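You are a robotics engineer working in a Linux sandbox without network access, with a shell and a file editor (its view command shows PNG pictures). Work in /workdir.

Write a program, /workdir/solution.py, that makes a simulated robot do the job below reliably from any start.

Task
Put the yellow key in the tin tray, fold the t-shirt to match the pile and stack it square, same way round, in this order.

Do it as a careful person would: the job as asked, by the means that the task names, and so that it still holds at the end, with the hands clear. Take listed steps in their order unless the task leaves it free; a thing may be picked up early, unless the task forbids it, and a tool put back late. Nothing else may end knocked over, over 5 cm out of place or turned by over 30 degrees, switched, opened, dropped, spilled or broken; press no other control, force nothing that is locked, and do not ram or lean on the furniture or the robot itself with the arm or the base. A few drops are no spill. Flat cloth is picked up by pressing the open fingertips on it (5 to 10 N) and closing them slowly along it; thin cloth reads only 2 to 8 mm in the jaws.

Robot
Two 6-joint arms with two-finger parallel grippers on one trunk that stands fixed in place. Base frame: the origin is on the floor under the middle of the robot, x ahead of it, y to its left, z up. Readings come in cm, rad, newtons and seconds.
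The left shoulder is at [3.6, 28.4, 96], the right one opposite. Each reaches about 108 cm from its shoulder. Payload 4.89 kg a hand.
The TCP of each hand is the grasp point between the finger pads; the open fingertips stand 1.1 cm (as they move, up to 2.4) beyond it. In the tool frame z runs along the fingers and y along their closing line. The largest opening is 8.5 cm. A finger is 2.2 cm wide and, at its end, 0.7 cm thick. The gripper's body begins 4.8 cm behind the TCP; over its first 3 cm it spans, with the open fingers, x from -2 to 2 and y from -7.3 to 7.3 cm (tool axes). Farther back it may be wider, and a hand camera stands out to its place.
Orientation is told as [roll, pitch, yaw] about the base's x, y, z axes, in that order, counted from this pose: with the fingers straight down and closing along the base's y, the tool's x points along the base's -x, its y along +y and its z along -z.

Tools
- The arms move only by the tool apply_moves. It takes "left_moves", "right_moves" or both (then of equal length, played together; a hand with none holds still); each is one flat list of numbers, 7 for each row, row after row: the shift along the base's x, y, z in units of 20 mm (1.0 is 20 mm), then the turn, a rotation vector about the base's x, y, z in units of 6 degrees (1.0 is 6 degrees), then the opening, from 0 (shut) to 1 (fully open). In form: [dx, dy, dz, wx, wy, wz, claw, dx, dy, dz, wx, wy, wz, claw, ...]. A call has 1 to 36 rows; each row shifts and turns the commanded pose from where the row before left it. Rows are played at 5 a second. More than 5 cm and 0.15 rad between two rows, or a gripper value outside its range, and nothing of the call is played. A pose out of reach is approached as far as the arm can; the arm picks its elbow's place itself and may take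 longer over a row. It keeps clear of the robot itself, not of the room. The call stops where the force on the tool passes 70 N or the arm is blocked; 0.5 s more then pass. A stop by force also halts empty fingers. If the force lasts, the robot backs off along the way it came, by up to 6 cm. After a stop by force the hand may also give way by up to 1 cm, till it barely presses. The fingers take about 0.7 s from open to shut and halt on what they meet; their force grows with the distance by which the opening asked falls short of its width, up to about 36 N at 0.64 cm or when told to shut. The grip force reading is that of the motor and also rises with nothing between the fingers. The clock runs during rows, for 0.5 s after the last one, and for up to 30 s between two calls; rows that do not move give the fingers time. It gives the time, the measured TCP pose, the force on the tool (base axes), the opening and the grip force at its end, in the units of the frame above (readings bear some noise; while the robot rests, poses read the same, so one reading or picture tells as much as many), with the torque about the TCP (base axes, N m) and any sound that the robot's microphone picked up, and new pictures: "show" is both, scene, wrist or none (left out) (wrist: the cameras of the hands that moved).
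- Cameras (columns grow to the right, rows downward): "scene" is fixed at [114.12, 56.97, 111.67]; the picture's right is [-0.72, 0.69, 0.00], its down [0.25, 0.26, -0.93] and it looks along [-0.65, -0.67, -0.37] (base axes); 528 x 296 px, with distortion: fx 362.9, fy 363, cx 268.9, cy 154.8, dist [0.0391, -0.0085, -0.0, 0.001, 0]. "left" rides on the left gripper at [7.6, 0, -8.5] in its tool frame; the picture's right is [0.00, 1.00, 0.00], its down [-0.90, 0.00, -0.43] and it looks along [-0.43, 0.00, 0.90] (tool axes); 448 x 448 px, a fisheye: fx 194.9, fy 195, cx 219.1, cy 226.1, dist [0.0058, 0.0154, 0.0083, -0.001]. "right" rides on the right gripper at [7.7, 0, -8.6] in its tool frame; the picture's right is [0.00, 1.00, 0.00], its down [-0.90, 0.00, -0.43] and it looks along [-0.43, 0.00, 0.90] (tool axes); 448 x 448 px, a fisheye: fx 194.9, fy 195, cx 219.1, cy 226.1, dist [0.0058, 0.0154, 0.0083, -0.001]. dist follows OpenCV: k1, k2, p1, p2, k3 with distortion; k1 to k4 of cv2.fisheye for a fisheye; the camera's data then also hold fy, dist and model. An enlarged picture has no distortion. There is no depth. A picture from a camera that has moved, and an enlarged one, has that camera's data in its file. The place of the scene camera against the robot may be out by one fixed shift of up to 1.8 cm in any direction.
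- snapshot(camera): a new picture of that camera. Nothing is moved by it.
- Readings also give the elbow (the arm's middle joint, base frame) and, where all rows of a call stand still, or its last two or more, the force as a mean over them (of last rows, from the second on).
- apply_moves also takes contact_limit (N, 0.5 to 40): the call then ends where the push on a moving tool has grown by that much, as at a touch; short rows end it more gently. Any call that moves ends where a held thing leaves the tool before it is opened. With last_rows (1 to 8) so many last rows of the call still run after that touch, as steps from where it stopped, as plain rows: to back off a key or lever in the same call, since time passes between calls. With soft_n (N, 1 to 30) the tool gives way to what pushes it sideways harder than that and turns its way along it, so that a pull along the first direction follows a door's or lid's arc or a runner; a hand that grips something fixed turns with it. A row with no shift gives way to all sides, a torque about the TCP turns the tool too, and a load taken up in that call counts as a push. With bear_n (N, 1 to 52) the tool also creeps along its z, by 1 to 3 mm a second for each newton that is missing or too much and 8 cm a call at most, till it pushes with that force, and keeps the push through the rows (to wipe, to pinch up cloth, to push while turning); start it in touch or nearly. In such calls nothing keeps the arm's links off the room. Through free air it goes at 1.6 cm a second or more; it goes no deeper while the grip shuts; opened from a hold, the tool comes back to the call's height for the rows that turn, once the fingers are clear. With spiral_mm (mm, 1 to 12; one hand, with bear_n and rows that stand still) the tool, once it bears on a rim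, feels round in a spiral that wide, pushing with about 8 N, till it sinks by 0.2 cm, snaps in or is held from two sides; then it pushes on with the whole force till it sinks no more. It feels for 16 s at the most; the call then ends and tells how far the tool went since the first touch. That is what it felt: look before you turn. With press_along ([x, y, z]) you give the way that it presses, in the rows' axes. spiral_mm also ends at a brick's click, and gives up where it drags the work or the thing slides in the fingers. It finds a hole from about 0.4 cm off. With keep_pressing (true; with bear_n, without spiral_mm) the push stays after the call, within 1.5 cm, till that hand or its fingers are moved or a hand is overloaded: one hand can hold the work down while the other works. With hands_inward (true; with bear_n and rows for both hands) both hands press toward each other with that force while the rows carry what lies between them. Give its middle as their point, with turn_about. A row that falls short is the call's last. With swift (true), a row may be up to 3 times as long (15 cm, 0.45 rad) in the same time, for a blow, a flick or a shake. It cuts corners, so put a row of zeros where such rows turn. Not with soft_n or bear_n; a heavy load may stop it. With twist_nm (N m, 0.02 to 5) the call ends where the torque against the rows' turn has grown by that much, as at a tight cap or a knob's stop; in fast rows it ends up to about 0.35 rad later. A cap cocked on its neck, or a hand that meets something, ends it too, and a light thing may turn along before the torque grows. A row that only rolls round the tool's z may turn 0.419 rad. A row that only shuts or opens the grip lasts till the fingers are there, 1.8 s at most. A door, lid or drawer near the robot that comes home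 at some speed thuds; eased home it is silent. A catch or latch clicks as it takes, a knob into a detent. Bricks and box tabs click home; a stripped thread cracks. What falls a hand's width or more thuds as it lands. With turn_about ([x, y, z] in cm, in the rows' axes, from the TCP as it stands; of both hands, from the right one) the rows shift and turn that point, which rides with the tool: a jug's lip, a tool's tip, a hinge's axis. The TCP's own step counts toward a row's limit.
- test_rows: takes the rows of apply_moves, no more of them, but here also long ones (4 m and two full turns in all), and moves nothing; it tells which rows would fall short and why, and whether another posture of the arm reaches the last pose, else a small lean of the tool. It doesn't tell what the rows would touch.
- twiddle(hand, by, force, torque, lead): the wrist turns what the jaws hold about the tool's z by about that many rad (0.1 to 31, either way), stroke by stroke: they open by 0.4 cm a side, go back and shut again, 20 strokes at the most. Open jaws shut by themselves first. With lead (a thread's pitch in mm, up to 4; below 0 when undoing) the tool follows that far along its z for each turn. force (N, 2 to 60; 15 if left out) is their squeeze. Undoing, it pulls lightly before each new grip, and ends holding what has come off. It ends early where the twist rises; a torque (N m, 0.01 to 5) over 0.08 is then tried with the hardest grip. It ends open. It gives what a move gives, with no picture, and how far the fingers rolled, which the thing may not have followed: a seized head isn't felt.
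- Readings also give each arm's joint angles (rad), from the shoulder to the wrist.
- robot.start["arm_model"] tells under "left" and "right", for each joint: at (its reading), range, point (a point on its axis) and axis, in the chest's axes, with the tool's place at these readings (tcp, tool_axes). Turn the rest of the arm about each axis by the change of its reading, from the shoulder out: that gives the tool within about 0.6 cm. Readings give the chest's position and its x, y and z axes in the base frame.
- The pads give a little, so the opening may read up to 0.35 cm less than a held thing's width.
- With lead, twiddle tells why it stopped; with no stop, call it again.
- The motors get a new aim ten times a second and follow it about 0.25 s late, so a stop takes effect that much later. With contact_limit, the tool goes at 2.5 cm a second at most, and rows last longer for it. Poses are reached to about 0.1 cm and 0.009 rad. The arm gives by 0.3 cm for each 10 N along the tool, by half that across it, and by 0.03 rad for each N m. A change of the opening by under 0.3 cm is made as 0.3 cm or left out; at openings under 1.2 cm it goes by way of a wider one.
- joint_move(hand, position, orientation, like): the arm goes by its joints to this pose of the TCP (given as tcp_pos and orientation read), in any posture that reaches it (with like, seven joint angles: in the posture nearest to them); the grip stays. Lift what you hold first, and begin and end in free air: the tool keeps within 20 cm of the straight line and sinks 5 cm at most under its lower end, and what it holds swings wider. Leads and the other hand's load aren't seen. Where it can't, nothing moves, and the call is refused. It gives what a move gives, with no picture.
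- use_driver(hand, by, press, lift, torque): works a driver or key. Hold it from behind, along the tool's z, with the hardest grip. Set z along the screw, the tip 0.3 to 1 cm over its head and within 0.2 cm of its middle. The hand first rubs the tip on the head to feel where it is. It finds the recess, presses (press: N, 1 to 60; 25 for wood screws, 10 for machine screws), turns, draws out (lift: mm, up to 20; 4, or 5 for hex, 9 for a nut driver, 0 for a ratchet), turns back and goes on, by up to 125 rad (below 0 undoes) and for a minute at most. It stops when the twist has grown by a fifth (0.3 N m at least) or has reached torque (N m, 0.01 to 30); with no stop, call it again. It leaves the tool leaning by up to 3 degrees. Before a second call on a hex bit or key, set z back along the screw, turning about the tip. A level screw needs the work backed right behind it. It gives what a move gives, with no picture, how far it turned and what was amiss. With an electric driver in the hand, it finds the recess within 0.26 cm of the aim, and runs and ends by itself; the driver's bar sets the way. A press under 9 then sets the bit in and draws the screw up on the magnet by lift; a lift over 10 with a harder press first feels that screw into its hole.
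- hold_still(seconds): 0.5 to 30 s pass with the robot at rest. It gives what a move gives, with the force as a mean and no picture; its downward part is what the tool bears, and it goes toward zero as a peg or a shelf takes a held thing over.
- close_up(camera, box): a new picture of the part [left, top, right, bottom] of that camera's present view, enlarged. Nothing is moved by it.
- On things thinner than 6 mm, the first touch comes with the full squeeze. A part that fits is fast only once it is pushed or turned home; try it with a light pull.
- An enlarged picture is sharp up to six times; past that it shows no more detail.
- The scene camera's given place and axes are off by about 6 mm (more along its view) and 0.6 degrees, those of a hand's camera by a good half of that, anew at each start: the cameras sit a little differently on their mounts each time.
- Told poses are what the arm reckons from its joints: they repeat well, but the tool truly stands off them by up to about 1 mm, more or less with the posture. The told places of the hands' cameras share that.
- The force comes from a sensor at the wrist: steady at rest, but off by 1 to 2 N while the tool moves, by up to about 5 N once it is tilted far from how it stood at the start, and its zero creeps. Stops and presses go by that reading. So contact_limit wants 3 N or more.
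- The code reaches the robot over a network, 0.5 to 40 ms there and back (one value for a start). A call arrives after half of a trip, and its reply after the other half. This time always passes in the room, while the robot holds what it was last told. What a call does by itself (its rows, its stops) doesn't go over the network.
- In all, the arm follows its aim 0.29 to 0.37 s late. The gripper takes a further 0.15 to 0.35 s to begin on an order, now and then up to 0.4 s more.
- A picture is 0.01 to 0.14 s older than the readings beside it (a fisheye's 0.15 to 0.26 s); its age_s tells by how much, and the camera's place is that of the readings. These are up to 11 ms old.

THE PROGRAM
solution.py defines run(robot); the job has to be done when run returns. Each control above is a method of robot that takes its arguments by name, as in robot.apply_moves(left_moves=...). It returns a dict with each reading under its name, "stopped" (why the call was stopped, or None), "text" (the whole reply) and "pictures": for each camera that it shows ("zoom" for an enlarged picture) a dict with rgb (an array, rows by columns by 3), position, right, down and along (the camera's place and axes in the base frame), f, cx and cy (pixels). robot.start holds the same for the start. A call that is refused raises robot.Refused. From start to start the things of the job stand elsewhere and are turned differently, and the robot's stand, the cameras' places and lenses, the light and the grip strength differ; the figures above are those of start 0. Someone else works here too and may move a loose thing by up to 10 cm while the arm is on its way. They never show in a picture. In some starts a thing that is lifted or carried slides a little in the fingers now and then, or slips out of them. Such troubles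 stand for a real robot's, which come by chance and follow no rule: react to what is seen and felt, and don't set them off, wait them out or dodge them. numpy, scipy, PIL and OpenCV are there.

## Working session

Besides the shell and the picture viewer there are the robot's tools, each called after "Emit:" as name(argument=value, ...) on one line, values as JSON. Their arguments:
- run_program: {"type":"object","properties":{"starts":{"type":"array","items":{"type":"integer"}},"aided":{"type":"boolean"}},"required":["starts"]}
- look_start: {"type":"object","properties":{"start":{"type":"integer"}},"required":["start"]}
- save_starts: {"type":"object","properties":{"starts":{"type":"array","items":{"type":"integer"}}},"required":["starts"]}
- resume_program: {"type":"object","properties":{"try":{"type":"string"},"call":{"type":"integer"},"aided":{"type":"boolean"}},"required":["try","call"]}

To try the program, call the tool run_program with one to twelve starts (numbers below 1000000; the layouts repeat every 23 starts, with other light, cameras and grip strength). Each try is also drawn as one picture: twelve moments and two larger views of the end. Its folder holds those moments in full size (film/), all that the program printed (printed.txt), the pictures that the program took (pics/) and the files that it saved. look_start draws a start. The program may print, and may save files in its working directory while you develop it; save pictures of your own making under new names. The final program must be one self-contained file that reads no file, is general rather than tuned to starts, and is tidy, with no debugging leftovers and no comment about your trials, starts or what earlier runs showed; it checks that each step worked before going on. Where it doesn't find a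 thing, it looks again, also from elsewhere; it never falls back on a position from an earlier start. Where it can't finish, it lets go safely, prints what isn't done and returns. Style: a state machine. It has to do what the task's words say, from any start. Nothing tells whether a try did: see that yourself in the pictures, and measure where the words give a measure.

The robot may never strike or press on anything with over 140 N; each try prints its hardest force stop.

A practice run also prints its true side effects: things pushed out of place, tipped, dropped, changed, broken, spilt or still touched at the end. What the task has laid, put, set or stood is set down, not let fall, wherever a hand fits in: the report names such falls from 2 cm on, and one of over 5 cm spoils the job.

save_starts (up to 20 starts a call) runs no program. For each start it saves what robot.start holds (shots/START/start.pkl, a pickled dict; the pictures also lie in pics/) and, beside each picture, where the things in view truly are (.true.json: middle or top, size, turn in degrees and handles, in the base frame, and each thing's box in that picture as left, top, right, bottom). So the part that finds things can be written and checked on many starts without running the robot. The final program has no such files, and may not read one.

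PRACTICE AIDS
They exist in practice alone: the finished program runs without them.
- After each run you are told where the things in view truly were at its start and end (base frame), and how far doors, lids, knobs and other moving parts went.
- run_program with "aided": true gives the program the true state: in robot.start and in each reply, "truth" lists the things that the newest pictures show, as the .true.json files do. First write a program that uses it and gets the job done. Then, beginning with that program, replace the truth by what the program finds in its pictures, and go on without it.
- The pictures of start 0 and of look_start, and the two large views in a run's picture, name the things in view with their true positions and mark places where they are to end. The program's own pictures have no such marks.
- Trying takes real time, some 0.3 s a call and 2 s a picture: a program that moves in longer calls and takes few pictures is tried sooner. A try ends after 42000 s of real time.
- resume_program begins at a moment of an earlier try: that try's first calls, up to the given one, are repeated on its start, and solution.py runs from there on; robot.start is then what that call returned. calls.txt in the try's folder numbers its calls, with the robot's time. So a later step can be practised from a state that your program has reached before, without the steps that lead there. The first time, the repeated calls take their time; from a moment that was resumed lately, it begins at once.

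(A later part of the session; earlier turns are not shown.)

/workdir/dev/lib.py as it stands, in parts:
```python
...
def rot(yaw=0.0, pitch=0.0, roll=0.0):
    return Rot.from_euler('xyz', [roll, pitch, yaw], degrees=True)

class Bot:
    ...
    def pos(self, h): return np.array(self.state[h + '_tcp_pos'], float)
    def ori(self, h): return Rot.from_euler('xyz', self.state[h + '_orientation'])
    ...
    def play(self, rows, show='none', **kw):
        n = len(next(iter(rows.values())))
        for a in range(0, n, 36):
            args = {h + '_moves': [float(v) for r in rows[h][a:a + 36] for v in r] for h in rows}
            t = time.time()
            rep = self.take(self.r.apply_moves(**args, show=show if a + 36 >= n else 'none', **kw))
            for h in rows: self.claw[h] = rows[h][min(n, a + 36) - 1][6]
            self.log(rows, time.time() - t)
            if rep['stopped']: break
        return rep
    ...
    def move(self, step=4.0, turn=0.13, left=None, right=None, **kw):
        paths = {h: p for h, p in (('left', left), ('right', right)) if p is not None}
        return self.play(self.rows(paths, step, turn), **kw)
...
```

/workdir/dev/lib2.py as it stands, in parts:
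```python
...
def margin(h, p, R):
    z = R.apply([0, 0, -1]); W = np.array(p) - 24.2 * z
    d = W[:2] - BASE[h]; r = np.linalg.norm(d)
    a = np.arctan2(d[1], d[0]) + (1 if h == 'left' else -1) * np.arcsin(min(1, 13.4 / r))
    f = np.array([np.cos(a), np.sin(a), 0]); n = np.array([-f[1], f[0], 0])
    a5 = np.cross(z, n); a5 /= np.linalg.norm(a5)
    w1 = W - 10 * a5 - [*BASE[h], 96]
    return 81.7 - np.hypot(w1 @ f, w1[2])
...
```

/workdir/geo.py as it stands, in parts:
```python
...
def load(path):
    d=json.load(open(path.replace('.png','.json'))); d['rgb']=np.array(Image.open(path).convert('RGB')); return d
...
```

Emit:
run_program(starts=[0,1,2,3,4,5,6,7,8,9,10,11], aided=true)

```text
start 0: the program crashed; ended at 6 s after 4 calls; force stops 0; side effects: none; picture: runs/007_start0/film.png
truly, at the start (base frame, cm): yellow key middle [67.5, -15.9, 74.9], turned 66.0 degrees; key tray top [65.0, -27.0, 74.4], turned -90.0 degrees; red t-shirt middle [88.1, 22.0, 74.2], its own corners (two of the hem, then the upper outer ends) [[63.5, 2.0, 74.2], [60.9, 38.3, 74.3], [98.8, 50.3, 74.3], [102.8, -4.4, 74.3]], the middle of its top edge [110.4, 23.7, 74.2], 100% lying open; tin tray middle [65.0, -27.0, 75.1], turned -90.0 degrees
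truly, at the end (base frame, cm): yellow key middle [67.5, -15.9, 74.9], turned 66.0 degrees; key tray top [65.0, -27.0, 74.4], turned -90.0 degrees; red t-shirt middle [88.1, 22.0, 74.2], its own corners (two of the hem, then the upper outer ends) [[63.5, 2.0, 74.2], [60.9, 38.3, 74.3], [98.8, 50.3, 74.3], [102.8, -4.4, 74.3]], the middle of its top edge [110.4, 23.7, 74.2], 100% lying open; tin tray middle [65.0, -27.0, 75.1], turned -90.0 degrees; folded red t-shirt middle [91.4, -22.3, 77.1], turned -92.0 degrees; folded red t-shirt middle [91.1, -23.4, 75.0], turned -95.0 degrees
Traceback (most recent call last):
  File "solution.py", line 182, in run
    probe(b, f'pick {x0} {y0} {yaw} {sep}', **P)
    ~~~~~^^^^^^^^^^^^^^^^^^^^^^^^^^^^^^^^^^^^^^^
  File "solution.py", line 168, in probe
    print(tag, '->', 'ok' if t['every row is in reach'] else t['text'].replace('\n', ' ')[:400])
                             ~^^^^^^^^^^^^^^^^^^^^^^^^^
KeyError: 'every row is in reach'

start 1: the program ran to its end; ended at 3 s after 2 calls; force stops 0; side effects: none; picture: runs/007_start1/film.png
truly, at the start (base frame, cm): yellow key middle [58.7, -4.5, 74.9], turned 12.0 degrees; key tray top [60.0, -22.0, 74.4], turned -90.0 degrees; red t-shirt middle [86.5, 21.0, 74.2], its own corners (two of the hem, then the upper outer ends) [[60.3, 3.1, 74.2], [60.8, 39.6, 74.3], [99.6, 48.2, 74.3], [98.8, -6.7, 74.3]], the middle of its top edge [108.9, 20.7, 74.2], 100% lying open; tin tray middle [60.0, -22.0, 75.1], turned -90.0 degrees; folded red t-shirt middle [84.7, -17.7, 77.1], turned -80.0 degrees; folded red t-shirt middle [85.0, -17.9, 75.0], turned -83.0 degrees
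truly, at the end (base frame, cm): yellow key middle [58.7, -4.5, 74.9], turned 12.0 degrees; key tray top [60.0, -22.0, 74.4], turned -90.0 degrees; red t-shirt middle [86.5, 21.0, 74.2], its own corners (two of the hem, then the upper outer ends) [[60.3, 3.1, 74.2], [60.8, 39.6, 74.3], [99.6, 48.2, 74.3], [98.8, -6.7, 74.3]], the middle of its top edge [108.9, 20.7, 74.2], 100% lying open; folded red t-shirt middle [84.7, -17.7, 77.1], turned -80.0 degrees; tin tray middle [60.0, -22.0, 75.1], turned -90.0 degrees; folded red t-shirt middle [85.0, -17.9, 75.0], turned -83.0 degrees

start 2: the program ran to its end; ended at 6 s after 2 calls; force stops 0; side effects: none; picture: runs/007_start2/film.png
truly, at the start (base frame, cm): yellow key middle [55.8, 2.7, 74.9], turned 175.0 degrees; key tray top [55.0, -17.0, 74.4], turned -90.0 degrees; red t-shirt middle [79.2, 31.9, 74.2], its own corners (two of the hem, then the upper outer ends) [[51.4, 16.6, 74.2], [55.4, 52.8, 74.3], [94.8, 57.8, 74.3], [88.8, 3.2, 74.3]], the middle of its top edge [101.5, 29.5, 74.2], 100% lying open; tin tray middle [55.0, -17.0, 75.1], turned -90.0 degrees; folded red t-shirt middle [81.7, -15.3, 77.1], turned -101.0 degrees; folded red t-shirt middle [81.3, -16.7, 75.0], turned -104.0 degrees
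truly, at the end (base frame, cm): yellow key middle [55.8, 2.7, 74.9], turned 175.0 degrees; key tray top [55.0, -17.0, 74.4], turned -90.0 degrees; red t-shirt middle [79.2, 31.9, 74.2], its own corners (two of the hem, then the upper outer ends) [[51.4, 16.6, 74.2], [55.4, 52.8, 74.3], [94.8, 57.8, 74.3], [88.8, 3.2, 74.3]], the middle of its top edge [101.5, 29.5, 74.2], 100% lying open; folded red t-shirt middle [81.7, -15.3, 77.1], turned -101.0 degrees; folded red t-shirt middle [81.3, -16.7, 75.0], turned -104.0 degrees; tin tray middle [55.0, -17.0, 75.1], turned -90.0 degrees

start 3: the program ran to its end; ended at 5 s after 2 calls; force stops 0; side effects: none; picture: runs/007_start3/film.png
truly, at the start (base frame, cm): yellow key middle [59.6, 4.9, 74.9], turned 97.0 degrees; key tray top [57.4, -8.5, 74.4], turned 11.0 degrees; red t-shirt middle [80.3, 40.1, 74.2], its own corners (two of the hem, then the upper outer ends) [[53.4, 23.2, 74.2], [55.3, 59.7, 74.3], [94.4, 66.9, 74.3], [91.6, 12.1, 74.3]], the middle of its top edge [102.7, 39.0, 74.2], 100% lying open; tin tray middle [57.4, -8.5, 75.1], turned 11.0 degrees; folded red t-shirt middle [83.1, -6.4, 77.1], turned -100.0 degrees; folded red t-shirt middle [82.7, -7.8, 75.0], turned -103.0 degrees
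truly, at the end (base frame, cm): yellow key middle [59.6, 4.9, 74.9], turned 97.0 degrees; key tray top [57.4, -8.5, 74.4], turned 11.0 degrees; red t-shirt middle [80.3, 40.1, 74.2], its own corners (two of the hem, then the upper outer ends) [[53.4, 23.2, 74.2], [55.3, 59.7, 74.3], [94.4, 66.9, 74.3], [91.6, 12.1, 74.3]], the middle of its top edge [102.7, 39.0, 74.2], 100% lying open; folded red t-shirt middle [83.1, -6.4, 77.1], turned -100.0 degrees; tin tray middle [57.4, -8.5, 75.1], turned 11.0 degrees; folded red t-shirt middle [82.7, -7.8, 75.0], turned -103.0 degrees

start 4: the program ran to its end; ended at 4 s after 2 calls; force stops 0; side effects: none; picture: runs/007_start4/film.png
truly, at the start (base frame, cm): yellow key middle [49.8, -9.5, 74.9], turned -152.0 degrees; key tray top [55.0, -27.0, 74.4], turned -90.0 degrees; red t-shirt middle [78.4, 20.3, 74.2], its own corners (two of the hem, then the upper outer ends) [[50.5, 5.2, 74.2], [54.7, 41.4, 74.2], [94.2, 46.1, 74.3], [87.8, -8.5, 74.3]], the middle of its top edge [100.6, 17.7, 74.2], 100% lying open; tin tray middle [55.0, -27.0, 75.1], turned -90.0 degrees; folded red t-shirt middle [86.2, -23.1, 77.1], turned -107.0 degrees; folded red t-shirt middle [85.8, -23.9, 75.0], turned -110.0 degrees
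truly, at the end (base frame, cm): yellow key middle [49.8, -9.5, 74.9], turned -152.0 degrees; key tray top [55.0, -27.0, 74.4], turned -90.0 degrees; red t-shirt middle [78.4, 20.3, 74.2], its own corners (two of the hem, then the upper outer ends) [[50.5, 5.2, 74.2], [54.7, 41.4, 74.2], [94.2, 46.1, 74.3], [87.8, -8.5, 74.3]], the middle of its top edge [100.6, 17.7, 74.2], 100% lying open; folded red t-shirt middle [86.2, -23.1, 77.1], turned -107.0 degrees; folded red t-shirt middle [85.8, -23.9, 75.0], turned -110.0 degrees; tin tray middle [55.0, -27.0, 75.1], turned -90.0 degrees

start 5: the program ran to its end; ended at 4 s after 2 calls; force stops 0; side effects: none; picture: runs/007_start5/film.png
truly, at the start (base frame, cm): yellow key middle [62.5, 2.3, 74.9], turned 111.0 degrees; key tray top [65.0, -12.0, 74.4], turned -90.0 degrees; red t-shirt middle [88.0, 38.8, 74.2], its own corners (two of the hem, then the upper outer ends) [[59.0, 25.9, 74.2], [66.0, 61.7, 74.3], [105.7, 63.3, 74.3], [95.2, 9.4, 74.3]], the middle of its top edge [110.0, 34.5, 74.2], 100% lying open; tin tray middle [65.0, -12.0, 75.1], turned -90.0 degrees; folded red t-shirt middle [90.2, -9.7, 77.1], turned -103.0 degrees; folded red t-shirt middle [89.8, -10.8, 75.0], turned -106.0 degrees
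truly, at the end (base frame, cm): yellow key middle [62.5, 2.3, 74.9], turned 111.0 degrees; key tray top [65.0, -12.0, 74.4], turned -90.0 degrees; red t-shirt middle [88.0, 38.8, 74.2], its own corners (two of the hem, then the upper outer ends) [[59.0, 25.9, 74.2], [66.0, 61.7, 74.3], [105.7, 63.3, 74.3], [95.2, 9.4, 74.3]], the middle of its top edge [110.0, 34.5, 74.2], 100% lying open; tin tray middle [65.0, -12.0, 75.1], turned -90.0 degrees; folded red t-shirt middle [90.2, -9.7, 77.1], turned -103.0 degrees; folded red t-shirt middle [89.8, -10.8, 75.0], turned -106.0 degrees

start 6: the program ran to its end; ended at 4 s after 2 calls; force stops 0; side effects: none; picture: runs/007_start6/film.png
truly, at the start (base frame, cm): yellow key middle [62.8, -4.1, 74.9], turned -139.0 degrees; key tray top [60.0, -17.0, 74.4], turned -90.0 degrees; red t-shirt middle [81.3, 33.8, 74.2], its own corners (two of the hem, then the upper outer ends) [[53.5, 18.4, 74.2], [57.4, 54.7, 74.3], [96.8, 59.7, 74.3], [91.0, 5.1, 74.3]], the middle of its top edge [103.6, 31.4, 74.2], 100% lying open; tin tray middle [60.0, -17.0, 75.1], turned -90.0 degrees; folded red t-shirt middle [87.3, -18.0, 77.1], turned -92.0 degrees
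truly, at the end (base frame, cm): yellow key middle [62.8, -4.1, 74.9], turned -139.0 degrees; key tray top [60.0, -17.0, 74.4], turned -90.0 degrees; red t-shirt middle [81.3, 33.8, 74.2], its own corners (two of the hem, then the upper outer ends) [[53.5, 18.4, 74.2], [57.4, 54.7, 74.3], [96.8, 59.7, 74.3], [91.0, 5.1, 74.3]], the middle of its top edge [103.6, 31.4, 74.2], 100% lying open; tin tray middle [60.0, -17.0, 75.1], turned -90.0 degrees; folded red t-shirt middle [87.3, -18.0, 77.1], turned -92.0 degrees; folded red t-shirt middle [87.0, -19.1, 75.0], turned -95.0 degrees

start 7: the program ran to its end; ended at 5 s after 2 calls; force stops 0; side effects: none; picture: runs/007_start7/film.png
truly, at the start (base frame, cm): yellow key middle [60.9, -5.4, 74.9], turned -78.0 degrees; key tray top [60.0, -22.0, 74.4], turned -90.0 degrees; red t-shirt middle [84.8, 27.8, 74.2], its own corners (two of the hem, then the upper outer ends) [[58.2, 10.6, 74.2], [59.5, 47.0, 74.3], [98.5, 54.8, 74.3], [96.5, 0.0, 74.3]], the middle of its top edge [107.2, 27.0, 74.2], 100% lying open; tin tray middle [60.0, -22.0, 75.1], turned -90.0 degrees; folded red t-shirt middle [81.8, -16.7, 77.1], turned -84.0 degrees; folded red t-shirt middle [82.1, -17.1, 75.0], turned -86.0 degrees
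truly, at the end (base frame, cm): yellow key middle [60.9, -5.4, 74.9], turned -78.0 degrees; key tray top [60.0, -22.0, 74.4], turned -90.0 degrees; red t-shirt middle [84.8, 27.8, 74.2], its own corners (two of the hem, then the upper outer ends) [[58.2, 10.6, 74.2], [59.5, 47.0, 74.3], [98.5, 54.8, 74.3], [96.5, 0.0, 74.3]], the middle of its top edge [107.2, 27.0, 74.2], 100% lying open; folded red t-shirt middle [81.8, -16.7, 77.1], turned -84.0 degrees; folded red t-shirt middle [82.1, -17.1, 75.0], turned -86.0 degrees; tin tray middle [60.0, -22.0, 75.1], turned -90.0 degrees

start 8: the program ran to its end; ended at 6 s after 2 calls; force stops 0; side effects: none; picture: runs/007_start8/film.png
truly, at the start (base frame, cm): yellow key middle [69.5, 9.0, 74.9], turned 40.0 degrees; key tray top [65.0, -12.0, 74.4], turned -90.0 degrees; red t-shirt middle [90.3, 34.3, 74.2], its own corners (two of the hem, then the upper outer ends) [[63.1, 18.0, 74.2], [65.7, 54.4, 74.3], [105.0, 60.8, 74.3], [100.9, 6.0, 74.3]], the middle of its top edge [112.6, 32.7, 74.2], 100% lying open; tin tray middle [65.0, -12.0, 75.1], turned -90.0 degrees; folded red t-shirt middle [89.7, -9.4, 77.1], turned -106.0 degrees; folded red t-shirt middle [89.3, -10.3, 75.0], turned -108.0 degrees
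truly, at the end (base frame, cm): yellow key middle [69.5, 9.0, 74.9], turned 40.0 degrees; key tray top [65.0, -12.0, 74.4], turned -90.0 degrees; red t-shirt middle [90.3, 34.3, 74.2], its own corners (two of the hem, then the upper outer ends) [[63.1, 18.0, 74.2], [65.7, 54.4, 74.3], [105.0, 60.8, 74.3], [100.9, 6.0, 74.3]], the middle of its top edge [112.6, 32.7, 74.2], 100% lying open; tin tray middle [65.0, -12.0, 75.1], turned -90.0 degrees; folded red t-shirt middle [89.7, -9.4, 77.1], turned -106.0 degrees; folded red t-shirt middle [89.3, -10.3, 75.0], turned -108.0 degrees

start 9: the program ran to its end; ended at 3 s after 2 calls; force stops 0; side effects: none; picture: runs/007_start9/film.png
truly, at the start (base frame, cm): yellow key middle [61.2, 6.1, 74.9], turned -34.0 degrees; key tray top [60.0, -17.0, 74.4], turned -90.0 degrees; red t-shirt middle [80.6, 33.4, 74.2], its own corners (two of the hem, then the upper outer ends) [[54.9, 14.8, 74.2], [54.4, 51.3, 74.3], [92.9, 61.0, 74.3], [93.7, 6.1, 74.3]], the middle of its top edge [103.0, 33.7, 74.2], 100% lying open; tin tray middle [60.0, -17.0, 75.1], turned -90.0 degrees; folded red t-shirt middle [86.9, -14.0, 77.1], turned -108.0 degrees; folded red t-shirt middle [86.5, -14.7, 75.0], turned -111.0 degrees
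truly, at the end (base frame, cm): yellow key middle [61.2, 6.1, 74.9], turned -34.0 degrees; key tray top [60.0, -17.0, 74.4], turned -90.0 degrees; red t-shirt middle [80.6, 33.4, 74.2], its own corners (two of the hem, then the upper outer ends) [[54.9, 14.8, 74.2], [54.4, 51.3, 74.3], [92.9, 61.0, 74.3], [93.7, 6.1, 74.3]], the middle of its top edge [103.0, 33.7, 74.2], 100% lying open; tin tray middle [60.0, -17.0, 75.1], turned -90.0 degrees; folded red t-shirt middle [86.9, -14.0, 77.1], turned -108.0 degrees; folded red t-shirt middle [86.5, -14.7, 75.0], turned -111.0 degrees

start 10: the program ran to its end; ended at 4 s after 2 calls; force stops 0; side effects: none; picture: runs/007_start10/film.png
truly, at the start (base frame, cm): yellow key middle [68.4, -6.5, 74.9], turned -78.0 degrees; key tray top [65.0, -22.0, 74.4], turned -90.0 degrees; red t-shirt middle [82.9, 25.1, 74.2], its own corners (two of the hem, then the upper outer ends) [[57.3, 6.4, 74.2], [56.6, 42.9, 74.3], [95.1, 52.8, 74.3], [96.1, -2.1, 74.3]], the middle of its top edge [105.3, 25.5, 74.2], 100% lying open; tin tray middle [65.0, -22.0, 75.1], turned -90.0 degrees; folded red t-shirt middle [85.2, -21.7, 77.1], turned -90.0 degrees; folded red t-shirt middle [85.0, -22.6, 75.0], turned -92.0 degrees
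truly, at the end (base frame, cm): yellow key middle [68.4, -6.5, 74.9], turned -78.0 degrees; key tray top [65.0, -22.0, 74.4], turned -90.0 degrees; red t-shirt middle [82.9, 25.1, 74.2], its own corners (two of the hem, then the upper outer ends) [[57.3, 6.4, 74.2], [56.6, 42.9, 74.3], [95.1, 52.8, 74.3], [96.1, -2.1, 74.3]], the middle of its top edge [105.3, 25.5, 74.2], 100% lying open; tin tray middle [65.0, -22.0, 75.1], turned -90.0 degrees; folded red t-shirt middle [85.2, -21.7, 77.1], turned -90.0 degrees; folded red t-shirt middle [85.0, -22.6, 75.0], turned -92.0 degrees

start 11: the program ran to its end; ended at 6 s after 2 calls; force stops 0; side effects: none; picture: runs/007_start11/film.png
truly, at the start (base frame, cm): yellow key middle [60.2, -10.1, 74.9], turned 3.0 degrees; key tray top [60.0, -22.0, 74.4], turned -90.0 degrees; red t-shirt middle [83.2, 28.0, 74.2], its own corners (two of the hem, then the upper outer ends) [[56.6, 10.7, 74.2], [57.9, 47.1, 74.3], [96.9, 54.9, 74.3], [94.9, 0.1, 74.3]], the middle of its top edge [105.6, 27.1, 74.2], 100% lying open; tin tray middle [60.0, -22.0, 75.1], turned -90.0 degrees; folded red t-shirt middle [85.4, -17.7, 77.1], turned -110.0 degrees; folded red t-shirt middle [85.0, -18.3, 75.0], turned -112.0 degrees
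truly, at the end (base frame, cm): yellow key middle [60.2, -10.1, 74.9], turned 3.0 degrees; key tray top [60.0, -22.0, 74.4], turned -90.0 degrees; red t-shirt middle [83.2, 28.0, 74.2], its own corners (two of the hem, then the upper outer ends) [[56.6, 10.7, 74.2], [57.9, 47.1, 74.3], [96.9, 54.9, 74.3], [94.9, 0.1, 74.3]], the middle of its top edge [105.6, 27.1, 74.2], 100% lying open; tin tray middle [60.0, -22.0, 75.1], turned -90.0 degrees; folded red t-shirt middle [85.4, -17.7, 77.1], turned -110.0 degrees; folded red t-shirt middle [85.0, -18.3, 75.0], turned -112.0 degrees
```

```bash
cd /workdir; sed -i "s/'ok' if t\['every row is in reach'\] else/'ok' if 'every row is in reach' in t['text'] else/" dev/e5.py; cat dev/lib.py dev/lib2.py dev/e5.py > solution.py; sed -i 's/^            self.log(rows, time.time() - t)/            pass/' solution.py; cat runs/007_start0/printed.txt | head
```

```text
Traceback (most recent call last):
  File "solution.py", line 182, in run
    probe(b, f'pick {x0} {y0} {yaw} {sep}', **P)
    ~~~~~^^^^^^^^^^^^^^^^^^^^^^^^^^^^^^^^^^^^^^^
  File "solution.py", line 168, in probe
    print(tag, '->', 'ok' if t['every row is in reach'] else t['text'].replace('\n', ' ')[:400])
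```

Emit:
run_program(starts=[0,13,14,16,17,18,20,21], aided=true)

```text
start 0: the program ran to its end; ended at 6 s after 31 calls; force stops 0; side effects: none; picture: runs/008_start0/film.png
truly, at the start (base frame, cm): yellow key middle [67.5, -15.9, 74.9], turned 66.0 degrees; key tray top [65.0, -27.0, 74.4], turned -90.0 degrees; red t-shirt middle [88.1, 22.0, 74.2], its own corners (two of the hem, then the upper outer ends) [[63.5, 2.0, 74.2], [60.9, 38.3, 74.3], [98.8, 50.3, 74.3], [102.8, -4.4, 74.3]], the middle of its top edge [110.4, 23.7, 74.2], 100% lying open; tin tray middle [65.0, -27.0, 75.1], turned -90.0 degrees
truly, at the end (base frame, cm): yellow key middle [67.5, -15.9, 74.9], turned 66.0 degrees; key tray top [65.0, -27.0, 74.4], turned -90.0 degrees; red t-shirt middle [88.1, 22.0, 74.2], its own corners (two of the hem, then the upper outer ends) [[63.5, 2.0, 74.2], [60.9, 38.3, 74.3], [98.8, 50.3, 74.3], [102.8, -4.4, 74.3]], the middle of its top edge [110.4, 23.7, 74.2], 100% lying open; tin tray middle [65.0, -27.0, 75.1], turned -90.0 degrees; folded red t-shirt middle [91.4, -22.3, 77.1], turned -92.0 degrees; folded red t-shirt middle [91.1, -23.4, 75.0], turned -95.0 degrees
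eaches the last pose from here)
lay 96 -18 -5 hi65 v0 -12.0 Rz [ 0.84 -0.24 -0.49] -> right hand would fall short: row 4, 5, 6 (row 4: the arm would meet the other arm; short by 4.4 cm and 0.087 rad; another posture of the arm reaches the last pose)
lay 80.3 -27.7 12.5 hi45 v0 -10.0 Rz [ 0.12 -0.56 -0.82] -> left hand would fall short: row 1 (row 1: the arm would meet the other arm; short by 7.2 cm and 0.052 rad; another posture of the arm reaches the last pose) right hand would fall short: row 4, 5, 6 (row 4: the arm would meet the other arm; short by 7.9 cm and 0.175 rad; another posture of the arm reaches the last pose)
lay 80.3 -27.7 12.5 hi65 v0 -12.0 Rz [ 0.12 -0.56 -0.82] -> left hand would fall short: row 1, 4 (row 1: the arm would meet the other arm; short by 4.9 cm and 0.035 rad; another posture of the arm reaches the last pose) right hand would fall short: row 4 (row 4: the arm would meet the other arm; short by 5.2 cm and 0.105 rad; another posture of the arm reaches the last pose)
lay 94 -27.7 4.5 hi45 v0 0.0 Rz [ 0.64 -0.32 -0.7 ] -> left hand would fall short: row 1, 2 (row 1: the arm would meet the other arm; short by 0.9 cm and 0.0 rad; another posture of the arm reaches the last pose) right hand would fall short: row 3, 4, 5, 6 (row 3: the arm would meet the other arm; short by 3.8 cm and 0.052 rad; another posture of the arm reaches the last pose)
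lay 94 -27.7 4.5 hi65 v0 -6.0 Rz [ 0.53 -0.4  -0.75] -> right hand would fall short: row 4, 5, 6 (row 4: the arm would meet the other arm; short by 7.3 cm and 0.122 rad; another posture of the arm reaches the last pose)
lay 87.5 -25.1 -25.5 hi45 v0 -12.0 Rz [ 0.35 -0.36 -0.87] -> ok
lay 87.5 -25.1 -25.5 hi65 v0 -12.0 Rz [ 0.35 -0.36 -0.87] -> ok
lay 91 -22.5 8.5 hi45 v0 -7.0 Rz [ 0.45 -0.41 -0.79] -> left hand would fall short: row 1, 2 (row 1: the arm would meet the other arm; short by 3.1 cm and 0.017 rad; another posture of the arm reaches the last pose) right hand would fall short: row 3, 4, 5, 6 (row 3: the arm would meet the other arm; short by 2.7 cm and 0.052 rad; another posture of the arm reaches the last pose)
lay 91 -22.5 8.5 hi65 v0 -12.0 Rz [ 0.41 -0.45 -0.8 ] -> left hand would fall short: row 1, 2 (row 1: the arm would meet the other arm; short by 2.3 cm and 0.017 rad; another posture of the arm reaches the last pose) right hand would fall short: row 4, 5, 6 (row 4: the arm would meet the other arm; short by 6.8 cm and 0.14 rad; another posture of the arm reaches the last pose)

start 13: the program ran to its end; ended at 3 s after 2 calls; force stops 0; side effects: none; picture: runs/008_start13/film.png
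truly, at the start (base frame, cm): yellow key middle [74.3, -2.8, 74.9], turned -87.0 degrees; key tray top [70.0, -27.0, 74.4], turned -90.0 degrees; red t-shirt middle [93.1, 25.1, 74.2], its own corners (two of the hem, then the upper outer ends) [[63.5, 13.7, 74.2], [72.3, 49.0, 74.3], [112.0, 48.6, 74.3], [98.7, -4.6, 74.3]], the middle of its top edge [114.8, 19.6, 74.2], 100% lying open; tin tray middle [70.0, -27.0, 75.1], turned -90.0 degrees; folded red t-shirt middle [92.1, -30.3, 77.1], turned -98.0 degrees; folded red t-shirt middle [91.7, -31.8, 75.0], turned -101.0 degrees
truly, at the end (base frame, cm): yellow key middle [74.3, -2.8, 74.9], turned -87.0 degrees; key tray top [70.0, -27.0, 74.4], turned -90.0 degrees; red t-shirt middle [93.1, 25.1, 74.2], its own corners (two of the hem, then the upper outer ends) [[63.5, 13.7, 74.2], [72.3, 49.0, 74.3], [112.0, 48.6, 74.3], [98.7, -4.6, 74.3]], the middle of its top edge [114.8, 19.6, 74.2], 100% lying open; tin tray middle [70.0, -27.0, 75.1], turned -90.0 degrees; folded red t-shirt middle [92.1, -30.3, 77.1], turned -98.0 degrees; folded red t-shirt middle [91.7, -31.8, 75.0], turned -101.0 degrees

start 14: the program ran to its end; ended at 4 s after 2 calls; force stops 0; side effects: none; picture: runs/008_start14/film.png
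truly, at the start (base frame, cm): yellow key middle [67.3, -0.2, 74.9], turned 131.0 degrees; key tray top [70.0, -17.0, 74.4], turned -90.0 degrees; red t-shirt middle [93.3, 34.6, 74.2], its own corners (two of the hem, then the upper outer ends) [[65.2, 19.8, 74.2], [69.9, 56.0, 74.3], [109.4, 60.2, 74.3], [102.4, 5.7, 74.3]], the middle of its top edge [115.5, 31.7, 74.2], 100% lying open; tin tray middle [70.0, -17.0, 75.1], turned -90.0 degrees
truly, at the end (base frame, cm): yellow key middle [67.3, -0.2, 74.9], turned 131.0 degrees; key tray top [70.0, -17.0, 74.4], turned -90.0 degrees; red t-shirt middle [93.3, 34.6, 74.2], its own corners (two of the hem, then the upper outer ends) [[65.2, 19.8, 74.2], [69.9, 56.0, 74.3], [109.4, 60.2, 74.3], [102.4, 5.7, 74.3]], the middle of its top edge [115.5, 31.7, 74.2], 100% lying open; tin tray middle [70.0, -17.0, 75.1], turned -90.0 degrees; folded red t-shirt middle [93.5, -16.5, 77.1], turned -73.0 degrees; folded red t-shirt middle [93.7, -16.7, 75.0], turned -76.0 degrees

start 16: the program ran to its end; ended at 4 s after 2 calls; force stops 0; side effects: none; picture: runs/008_start16/film.png
truly, at the start (base frame, cm): yellow key middle [54.5, -4.2, 74.9], turned 170.0 degrees; key tray top [55.0, -27.0, 74.4], turned -90.0 degrees; red t-shirt middle [76.1, 20.8, 74.2], its own corners (two of the hem, then the upper outer ends) [[50.3, 2.3, 74.2], [50.0, 38.8, 74.3], [88.5, 48.4, 74.3], [89.1, -6.5, 74.3]], the middle of its top edge [98.5, 21.0, 74.2], 100% lying open; tin tray middle [55.0, -27.0, 75.1], turned -90.0 degrees; folded red t-shirt middle [80.1, -27.6, 77.1], turned -76.0 degrees; folded red t-shirt middle [80.3, -27.7, 75.0], turned -79.0 degrees
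truly, at the end (base frame, cm): yellow key middle [54.5, -4.2, 74.9], turned 170.0 degrees; key tray top [55.0, -27.0, 74.4], turned -90.0 degrees; red t-shirt middle [76.1, 20.8, 74.2], its own corners (two of the hem, then the upper outer ends) [[50.3, 2.3, 74.2], [50.0, 38.8, 74.3], [88.5, 48.4, 74.3], [89.1, -6.5, 74.3]], the middle of its top edge [98.5, 21.0, 74.2], 100% lying open; folded red t-shirt middle [80.1, -27.6, 77.1], turned -76.0 degrees; folded red t-shirt middle [80.3, -27.7, 75.0], turned -79.0 degrees; tin tray middle [55.0, -27.0, 75.1], turned -90.0 degrees

start 17: the program ran to its end; ended at 5 s after 2 calls; force stops 0; side effects: none; picture: runs/008_start17/film.png
truly, at the start (base frame, cm): yellow key middle [67.9, -19.0, 74.9], turned 48.0 degrees; key tray top [60.0, -32.0, 74.4], turned -90.0 degrees; red t-shirt middle [83.6, 19.0, 74.2], its own corners (two of the hem, then the upper outer ends) [[56.3, 2.8, 74.2], [59.1, 39.1, 74.3], [98.3, 45.4, 74.3], [94.2, -9.3, 74.3]], the middle of its top edge [105.9, 17.3, 74.2], 100% lying open; tin tray middle [60.0, -32.0, 75.1], turned -90.0 degrees; folded red t-shirt middle [93.7, -27.3, 77.1], turned -84.0 degrees; folded red t-shirt middle [94.0, -27.7, 75.0], turned -87.0 degrees
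truly, at the end (base frame, cm): yellow key middle [67.9, -19.0, 74.9], turned 48.0 degrees; key tray top [60.0, -32.0, 74.4], turned -90.0 degrees; red t-shirt middle [83.6, 19.0, 74.2], its own corners (two of the hem, then the upper outer ends) [[56.3, 2.8, 74.2], [59.1, 39.1, 74.3], [98.3, 45.4, 74.3], [94.2, -9.3, 74.3]], the middle of its top edge [105.9, 17.3, 74.2], 100% lying open; tin tray middle [60.0, -32.0, 75.1], turned -90.0 degrees; folded red t-shirt middle [93.7, -27.3, 77.1], turned -84.0 degrees; folded red t-shirt middle [94.0, -27.7, 75.0], turned -87.0 degrees

start 18: the program ran to its end; ended at 5 s after 2 calls; force stops 0; side effects: none; picture: runs/008_start18/film.png
truly, at the start (base frame, cm): yellow key middle [60.3, -18.5, 74.9], turned 97.0 degrees; key tray top [59.6, -29.1, 74.4], turned -141.0 degrees; red t-shirt middle [79.0, 18.0, 74.2], its own corners (two of the hem, then the upper outer ends) [[54.3, -1.8, 74.2], [51.9, 34.6, 74.3], [89.9, 46.2, 74.3], [93.4, -8.5, 74.3]], the middle of its top edge [101.4, 19.5, 74.2], 100% lying open; tin tray middle [59.6, -29.1, 75.1], turned -141.0 degrees; folded red t-shirt middle [90.1, -29.8, 77.1], turned -91.0 degrees; folded red t-shirt middle [89.8, -30.8, 75.0], turned -94.0 degrees
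truly, at the end (base frame, cm): yellow key middle [60.3, -18.5, 74.9], turned 97.0 degrees; key tray top [59.6, -29.1, 74.4], turned -141.0 degrees; red t-shirt middle [79.0, 18.0, 74.2], its own corners (two of the hem, then the upper outer ends) [[54.3, -1.8, 74.2], [51.9, 34.6, 74.3], [89.9, 46.2, 74.3], [93.4, -8.5, 74.3]], the middle of its top edge [101.4, 19.5, 74.2], 100% lying open; tin tray middle [59.6, -29.1, 75.1], turned -141.0 degrees; folded red t-shirt middle [90.1, -29.8, 77.1], turned -91.0 degrees; folded red t-shirt middle [89.8, -30.8, 75.0], turned -94.0 degrees

start 20: the program ran to its end; ended at 5 s after 2 calls; force stops 0; side effects: none; picture: runs/008_start20/film.png
truly, at the start (base frame, cm): yellow key middle [60.3, -4.4, 74.9], turned 10.0 degrees; key tray top [65.0, -27.0, 74.4], turned -90.0 degrees; red t-shirt middle [86.3, 26.0, 74.2], its own corners (two of the hem, then the upper outer ends) [[63.9, 3.5, 74.2], [57.5, 39.4, 74.3], [94.0, 55.3, 74.3], [103.6, 1.2, 74.3]], the middle of its top edge [108.3, 30.0, 74.2], 100% lying open; tin tray middle [65.0, -27.0, 75.1], turned -90.0 degrees; folded red t-shirt middle [88.0, -24.8, 77.1], turned -114.0 degrees; folded red t-shirt middle [87.5, -25.1, 75.0], turned -117.0 degrees
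truly, at the end (base frame, cm): yellow key middle [60.3, -4.4, 74.9], turned 10.0 degrees; key tray top [65.0, -27.0, 74.4], turned -90.0 degrees; red t-shirt middle [86.3, 26.0, 74.2], its own corners (two of the hem, then the upper outer ends) [[63.9, 3.5, 74.2], [57.5, 39.4, 74.3], [94.0, 55.3, 74.3], [103.6, 1.2, 74.3]], the middle of its top edge [108.3, 30.0, 74.2], 100% lying open; tin tray middle [65.0, -27.0, 75.1], turned -90.0 degrees; folded red t-shirt middle [88.0, -24.8, 77.1], turned -114.0 degrees; folded red t-shirt middle [87.5, -25.1, 75.0], turned -117.0 degrees

start 21: the program ran to its end; ended at 4 s after 2 calls; force stops 0; side effects: none; picture: runs/008_start21/film.png
truly, at the start (base frame, cm): yellow key middle [67.2, -3.7, 74.9], turned -78.0 degrees; key tray top [60.0, -27.0, 74.4], turned -90.0 degrees; red t-shirt middle [76.6, 23.6, 74.2], its own corners (two of the hem, then the upper outer ends) [[50.7, 5.3, 74.2], [50.6, 41.7, 74.3], [89.2, 51.1, 74.3], [89.4, -3.8, 74.3]], the middle of its top edge [99.0, 23.7, 74.2], 100% lying open; tin tray middle [60.0, -27.0, 75.1], turned -90.0 degrees; folded red t-shirt middle [90.8, -22.3, 77.1], turned -80.0 degrees; folded red t-shirt middle [91.0, -22.5, 75.0], turned -83.0 degrees
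truly, at the end (base frame, cm): yellow key middle [67.2, -3.7, 74.9], turned -78.0 degrees; key tray top [60.0, -27.0, 74.4], turned -90.0 degrees; red t-shirt middle [76.6, 23.6, 74.2], its own corners (two of the hem, then the upper outer ends) [[50.7, 5.3, 74.2], [50.6, 41.7, 74.3], [89.2, 51.1, 74.3], [89.4, -3.8, 74.3]], the middle of its top edge [99.0, 23.7, 74.2], 100% lying open; tin tray middle [60.0, -27.0, 75.1], turned -90.0 degrees; folded red t-shirt middle [90.8, -22.3, 77.1], turned -80.0 degrees; folded red t-shirt middle [91.0, -22.5, 75.0], turned -83.0 degrees
```

```bash
cd /workdir; sed -e 's/; another posture of the arm reaches the last pose//g; s/the arm would meet the other arm/MEET/g; s/ hand would fall short//g' runs/008_start0/printed.txt | cut -c1-230; python3 - <<'E'
import pickle
s=pickle.load(open('/workdir/shots/0/start.pkl','rb'))
print(s['arm_model']['left']); print(s['arm_model']['right'])
E
```

```text
pick 52 20 0 16.3 -> left: row 1, 2 (row 1: MEET; short by 0.8 cm and 0.017 rad) right: row 3, 4 (row 3: MEET; short by 11.0 cm and 0.209 rad)
pick 52 20 0 18 -> ok
pick 52 20 20 16.3 -> left: row 1 (row 1: MEET; short by 3.3 cm and 0.122 rad) right: row 1 (row 1: MEET; short by 6.0 cm and 0.105 rad)
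pick 52 20 20 18 -> left: row 1 (row 1: MEET; short by 3.2 cm and 0.122 rad) right: row 1 (row 1: MEET; short by 3.7 cm and 0.07 rad)
pick 62 24 -10 16.3 -> ok
pick 62 24 -10 18 -> ok
pick 62 18 20 16.3 -> left: row 1, 2, 3 (row 1: MEET; short by 4.3 cm and 0.122 rad) right: row 3 (row 3: MEET; short by 10.9 cm and 0.192 rad)
pick 62 18 20 18 -> left: row 1, 2, 3, 4 (row 1: MEET; short by 3.8 cm and 0.105 rad) right: row 3 (row 3: MEET; short by 10.9 cm and 0.192 rad)
pick 52 30 0 16.3 -> ok
pick 52 30 0 18 -> ok
lay 85 -17.9 8.5 hi45 v0 -12.0 Rz [ 0.3  -0.47 -0.83] -> left: row 1, 2, 3 (row 1: MEET; short by 5.4 cm and 0.017 rad) right: row 3 (row 3: MEET; short by 1.3 cm and 0.017 rad)
lay 85 -17.9 8.5 hi65 v0 -12.0 Rz [ 0.3  -0.47 -0.83] -> left: row 1, 2, 3 (row 1: MEET; short by 5.4 cm and 0.017 rad) right: row 3 (row 3: MEET; short by 1.3 cm and 0.017 rad)
lay 82.7 -7.8 -11.5 hi45 v0 -12.0 Rz [ 0.45 -0.26 -0.85] -> left: row 2 (row 2: MEET; short by 9.1 cm and 0.035 rad) right: row 3, 4 (row 3: MEET; short by 8.6 cm and 0.14 rad)
lay 82.7 -7.8 -11.5 hi65 v0 -12.0 Rz [ 0.45 -0.26 -0.85] -> left: row 2 (row 2: MEET; short by 9.1 cm and 0.035 rad) right: row 3, 4 (row 3: MEET; short by 8.6 cm and 0.14 rad)
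lay 89.8 -10.8 -14.5 hi45 v0 -12.0 Rz [ 0.6  -0.22 -0.77] -> right: row 6 (row 6: joint 3 at its end (1 is at the shoulder); short by 0.7 cm and 0.017 rad)
lay 89.8 -10.8 -14.5 hi65 v0 -12.0 Rz [ 0.64 -0.2  -0.74] -> ok
lay 91.7 -31.8 -9.5 hi45 v0 -1.0 Rz [ 0.62 -0.33 -0.72] -> right: row 4, 5, 6 (row 4: MEET; short by 1.3 cm and 0.017 rad)
lay 91.7 -31.8 -9.5 hi65 v0 -8.0 Rz [ 0.47 -0.41 -0.78] -> right: row 5, 6 (row 5: MEET; short by 10.2 cm and 0.244 rad)
lay 96 -18 -5 hi45 v0 -11.0 Rz [ 0.67 -0.3  -0.68] -> right: row 4, 5, 6 (row 4: MEET; short by 5.4 cm and 0.122 rad; no clear posture reaches the last pose from here)
lay 96 -18 -5 hi65 v0 -12.0 Rz [ 0.84 -0.24 -0.49] -> right: row 4, 5, 6 (row 4: MEET; short by 4.4 cm and 0.087 rad)
lay 80.3 -27.7 12.5 hi45 v0 -10.0 Rz [ 0.12 -0.56 -0.82] -> left: row 1 (row 1: MEET; short by 7.2 cm and 0.052 rad) right: row 4, 5, 6 (row 4: MEET; short by 7.9 cm and 0.175 rad)
lay 80.3 -27.7 12.5 hi65 v0 -12.0 Rz [ 0.12 -0.56 -0.82] -> left: row 1, 4 (row 1: MEET; short by 4.9 cm and 0.035 rad) right: row 4 (row 4: MEET; short by 5.2 cm and 0.105 rad)
lay 94 -27.7 4.5 hi45 v0 0.0 Rz [ 0.64 -0.32 -0.7 ] -> left: row 1, 2 (row 1: MEET; short by 0.9 cm and 0.0 rad) right: row 3, 4, 5, 6 (row 3: MEET; short by 3.8 cm and 0.052 rad)
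lay 94 -27.7 4.5 hi65 v0 -6.0 Rz [ 0.53 -0.4  -0.75] -> right: row 4, 5, 6 (row 4: MEET; short by 7.3 cm and 0.122 rad)
lay 87.5 -25.1 -25.5 hi45 v0 -12.0 Rz [ 0.35 -0.36 -0.87] -> ok
lay 87.5 -25.1 -25.5 hi65 v0 -12.0 Rz [ 0.35 -0.36 -0.87] -> ok
lay 91 -22.5 8.5 hi45 v0 -7.0 Rz [ 0.45 -0.41 -0.79] -> left: row 1, 2 (row 1: MEET; short by 3.1 cm and 0.017 rad) right: row 3, 4, 5, 6 (row 3: MEET; short by 2.7 cm and 0.052 rad)
lay 91 -22.5 8.5 hi65 v0 -12.0 Rz [ 0.41 -0.45 -0.8 ] -> left: row 1, 2 (row 1: MEET; short by 2.3 cm and 0.017 rad) right: row 4, 5, 6 (row 4: MEET; short by 6.8 cm and 0.14 rad)
{'at': [0.17052, 0.01588, 0.0, 1.74271, 1.75947, 1.57202, 0.17174], 'range': [[-2.96706, 2.96706], [-1.65806, 1.95477], [0.0, 0.0], [0.03491, 2.86234], [-1.15192, 4.76475], [-2.96706, 2.96706], [-3.05433, 3.05433]], 'point': [[6.0, 42.0, 0.0], [3.66, 28.4, 0.0], [3.66, 28.4, 0.0], [6.54, 41.2, 42.49], [44.5, 34.66, 35.18], [42.34, 22.15, 35.18], [52.21, 20.46, 25.19]], 'axis': [[0.0, 0.0, -1.0], [0.1697, 0.9855, 0.0], [0.0, 0.0, 0.0], [0.1697, 0.9855, 0.0], [-0.1697, -0.9855, 0.0], [0.9855, -0.1697, 0.001], [-0.0012, -0.001, 1.0]], 'slides': [False, False, False, False, False, False, False], 'tcp': [52.23, 20.47, 10.99], 'tool_axes': [[-1.0, -0.0012, -0.0012], [-0.0012, 1.0, 0.001], [0.0012, 0.001, -1.0]]}
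{'at': [0.12305, -0.02932, 0.0, 1.80484, 1.77483, 1.57062, 0.12339], 'range': [[-2.96706, 2.96706], [-1.65806, 1.95477], [0.0, 0.0], [0.03491, 2.86234], [-1.15192, 4.76475], [-2.96706, 2.96706], [-3.05433, 3.05433]], 'point': [[6.0, -42.0, 0.0], [4.31, -28.3, 0.0], [4.31, -28.3, 0.0], [4.67, -41.46, 42.48], [42.77, -36.75, 34.52], [41.21, -24.14, 34.52], [51.13, -22.92, 24.51]], 'axis': [[0.0, 0.0, 1.0], [-0.1227, 0.9924, 0.0], [0.0, 0.0, 0.0], [-0.1227, 0.9924, 0.0], [0.1227, -0.9924, 0.0], [-0.9924, -0.1227, 0.0005], [-0.0005, 0.0001, -1.0]], 'slides': [False, False, False, False, False, False, False], 'tcp': [51.12, -22.92, 10.31], 'tool_axes': [[-1.0, 0.0003, 0.0005], [0.0003, 1.0, 0.0001], [-0.0005, 0.0001, -1.0]]}
```

```bash
cd /workdir; cat > dev/e6.py <<'E'
import json
def run(robot):
    b = Bot(robot)
    b.move(left=[([60, 25, 95], rot(0), 0.1)], right=[([70, -30, 95], rot(0), 0.1)], step=4.8)
    rng = np.random.default_rng(1); out = []
    while len(out) < 330:
        arr = rng.uniform(-25, 25); c = np.array([rng.uniform(60, 88), rng.uniform(-25, 15), rng.uniform(80, 100)])
        mode = rng.integers(3)
        ax = rot(arr).apply([1, 0, 0]); ly = rot(arr).apply([0, 1, 0])
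        sep = rng.uniform(13, 19)
        RL = rot(arr) * rot(0, -rng.uniform(-5, 50), rng.uniform(-45, 25)) * rot(rng.choice([0, 0, -30, -90]))
        RR = rot(arr) * rot(0, -rng.uniform(-10, 40), rng.uniform(-35, 30)) * rot(rng.choice([0, 0, 90, 160]))
        pL = c - sep / 2 * ax; pR = c + sep / 2 * ax
        d = -ly if mode else (-ly + ax) / 2 ** 0.5
        pts = [pR + d * s for s in np.arange(24, -7, -1.0)]
        if margin('left', pL, RL) < 1 or min(margin('right', p, RR) for p in pts[::5]) < 1: continue
        args = {}
        for h, path in (('left', [(b.pos('left'), b.ori('left'))] + [(pL, RL)] * (len(pts))), ('right', [(pts[0], RR)] + [(p, RR) for p in pts])):
            p0, R0 = b.pos(h), b.ori(h); rows = []
            for p, R in path:
                rows += [*((p - p0) / 2), *(np.degrees((R * R0.inv()).as_rotvec()) / 6), 0.1]; p0, R0 = p, R
            args[h + '_moves'] = [float(v) for v in rows]
        try: t = robot.test_rows(**args)['text']
        except robot.Refused as e: t = 'REFUSED ' + str(e)
        out.append(dict(pL=pL.tolist(), RL=RL.as_rotvec().tolist(), RR=RR.as_rotvec().tolist(), pts=np.array(pts).tolist(), t=t))
    json.dump(out, open('probes.json', 'w'))
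E
cat dev/lib.py dev/lib2.py dev/e6.py > solution.py
```

```text
(no output)
```

Emit:
run_program(starts=[22], aided=true)

```text
start 22: the program ran to its end; ended at 10 s after 331 calls; force stops 0; side effects: none; picture: runs/009_start22/film.png
truly, at the start (base frame, cm): yellow key middle [57.2, -12.0, 74.9], turned -127.0 degrees; key tray top [55.0, -27.0, 74.4], turned -90.0 degrees; red t-shirt middle [80.1, 23.1, 74.2], its own corners (two of the hem, then the upper outer ends) [[55.7, 2.7, 74.2], [52.7, 39.1, 74.3], [90.5, 51.5, 74.3], [95.0, -3.2, 74.3]], the middle of its top edge [102.4, 24.9, 74.2], 100% lying open; tin tray middle [55.0, -27.0, 75.1], turned -90.0 degrees; folded red t-shirt middle [82.1, -27.7, 77.1], turned -77.0 degrees; folded red t-shirt middle [82.3, -27.8, 75.0], turned -80.0 degrees
truly, at the end (base frame, cm): yellow key middle [57.2, -12.0, 74.9], turned -127.0 degrees; key tray top [55.0, -27.0, 74.4], turned -90.0 degrees; red t-shirt middle [80.1, 23.1, 74.2], its own corners (two of the hem, then the upper outer ends) [[55.7, 2.7, 74.2], [52.7, 39.1, 74.3], [90.5, 51.5, 74.3], [95.0, -3.2, 74.3]], the middle of its top edge [102.4, 24.9, 74.2], 100% lying open; folded red t-shirt middle [82.1, -27.7, 77.1], turned -77.0 degrees; folded red t-shirt middle [82.3, -27.8, 75.0], turned -80.0 degrees; tin tray middle [55.0, -27.0, 75.1], turned -90.0 degrees
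t=1.5 real=5.2 l p=[59.98, 24.97, 95.04] o=[0.1, 0.1, -0.1] f=[-1.0, -0.7, 0.0] gap=0.87 gf=0.1 | r p=[70.09, -30.02, 94.96] o=[-0.1, 0.4, -0.1] f=[-0.5, -0.3, 0.6] gap=0.8 gf=0.1
```

```bash
cd /workdir; ls runs/009_start22; python3 - <<'E'
import json,re,collections
d=json.load(open('runs/009_start22/probes.json'))
for e in d[:7]: print(e['t'][:420].replace('\n',' | ')); print()
print(collections.Counter(('left hand would' in e['t'],'right hand would' in e['t']) for e in d))
E
```

```text
calls.txt
film
film.png
pics
printed.txt
probes.json
solution.py
every row is in reach

right hand would fall short: row 27, 29, 30, 31, 32 (row 27: the arm would meet the other arm; short by 0.4 cm and 0.0 rad; no clear posture reaches the last pose from here; it does with the tool turned by [0.192, -0.035, 0.157] rad about the base axes)

right hand would fall short: row 24, 25, 26, 27, 28, 29, 30, 31, 32 (row 24: the arm would meet the other arm; short by 0.5 cm and 0.0 rad; another posture of the arm reaches the last pose)

right hand would fall short: row 1, 2, 3, 4, 5, 6, 7, 8, 9, 10, 11, 12 (row 1: joint 6 at its end (1 is at the shoulder); short by 1.3 cm and 0.14 rad; another posture of the arm reaches the last pose)

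right hand would fall short: row 20, 21, 22, 23, 24, 25, 26, 27, 28, 29, 30, 31, 32 (row 20: the arm would meet the other arm; short by 0.8 cm and 0.0 rad; no clear posture reaches the last pose from here; it does with the tool turned by [0.175, 0.192, 0.035] rad about the base axes)

every row is in reach

right hand would fall short: row 32 (row 32: the arm would meet the other arm; short by 0.6 cm and 0.0 rad; another posture of the arm reaches the last pose)

Counter({(False, True): 189, (False, False): 129, (True, True): 8, (True, False): 4})
```

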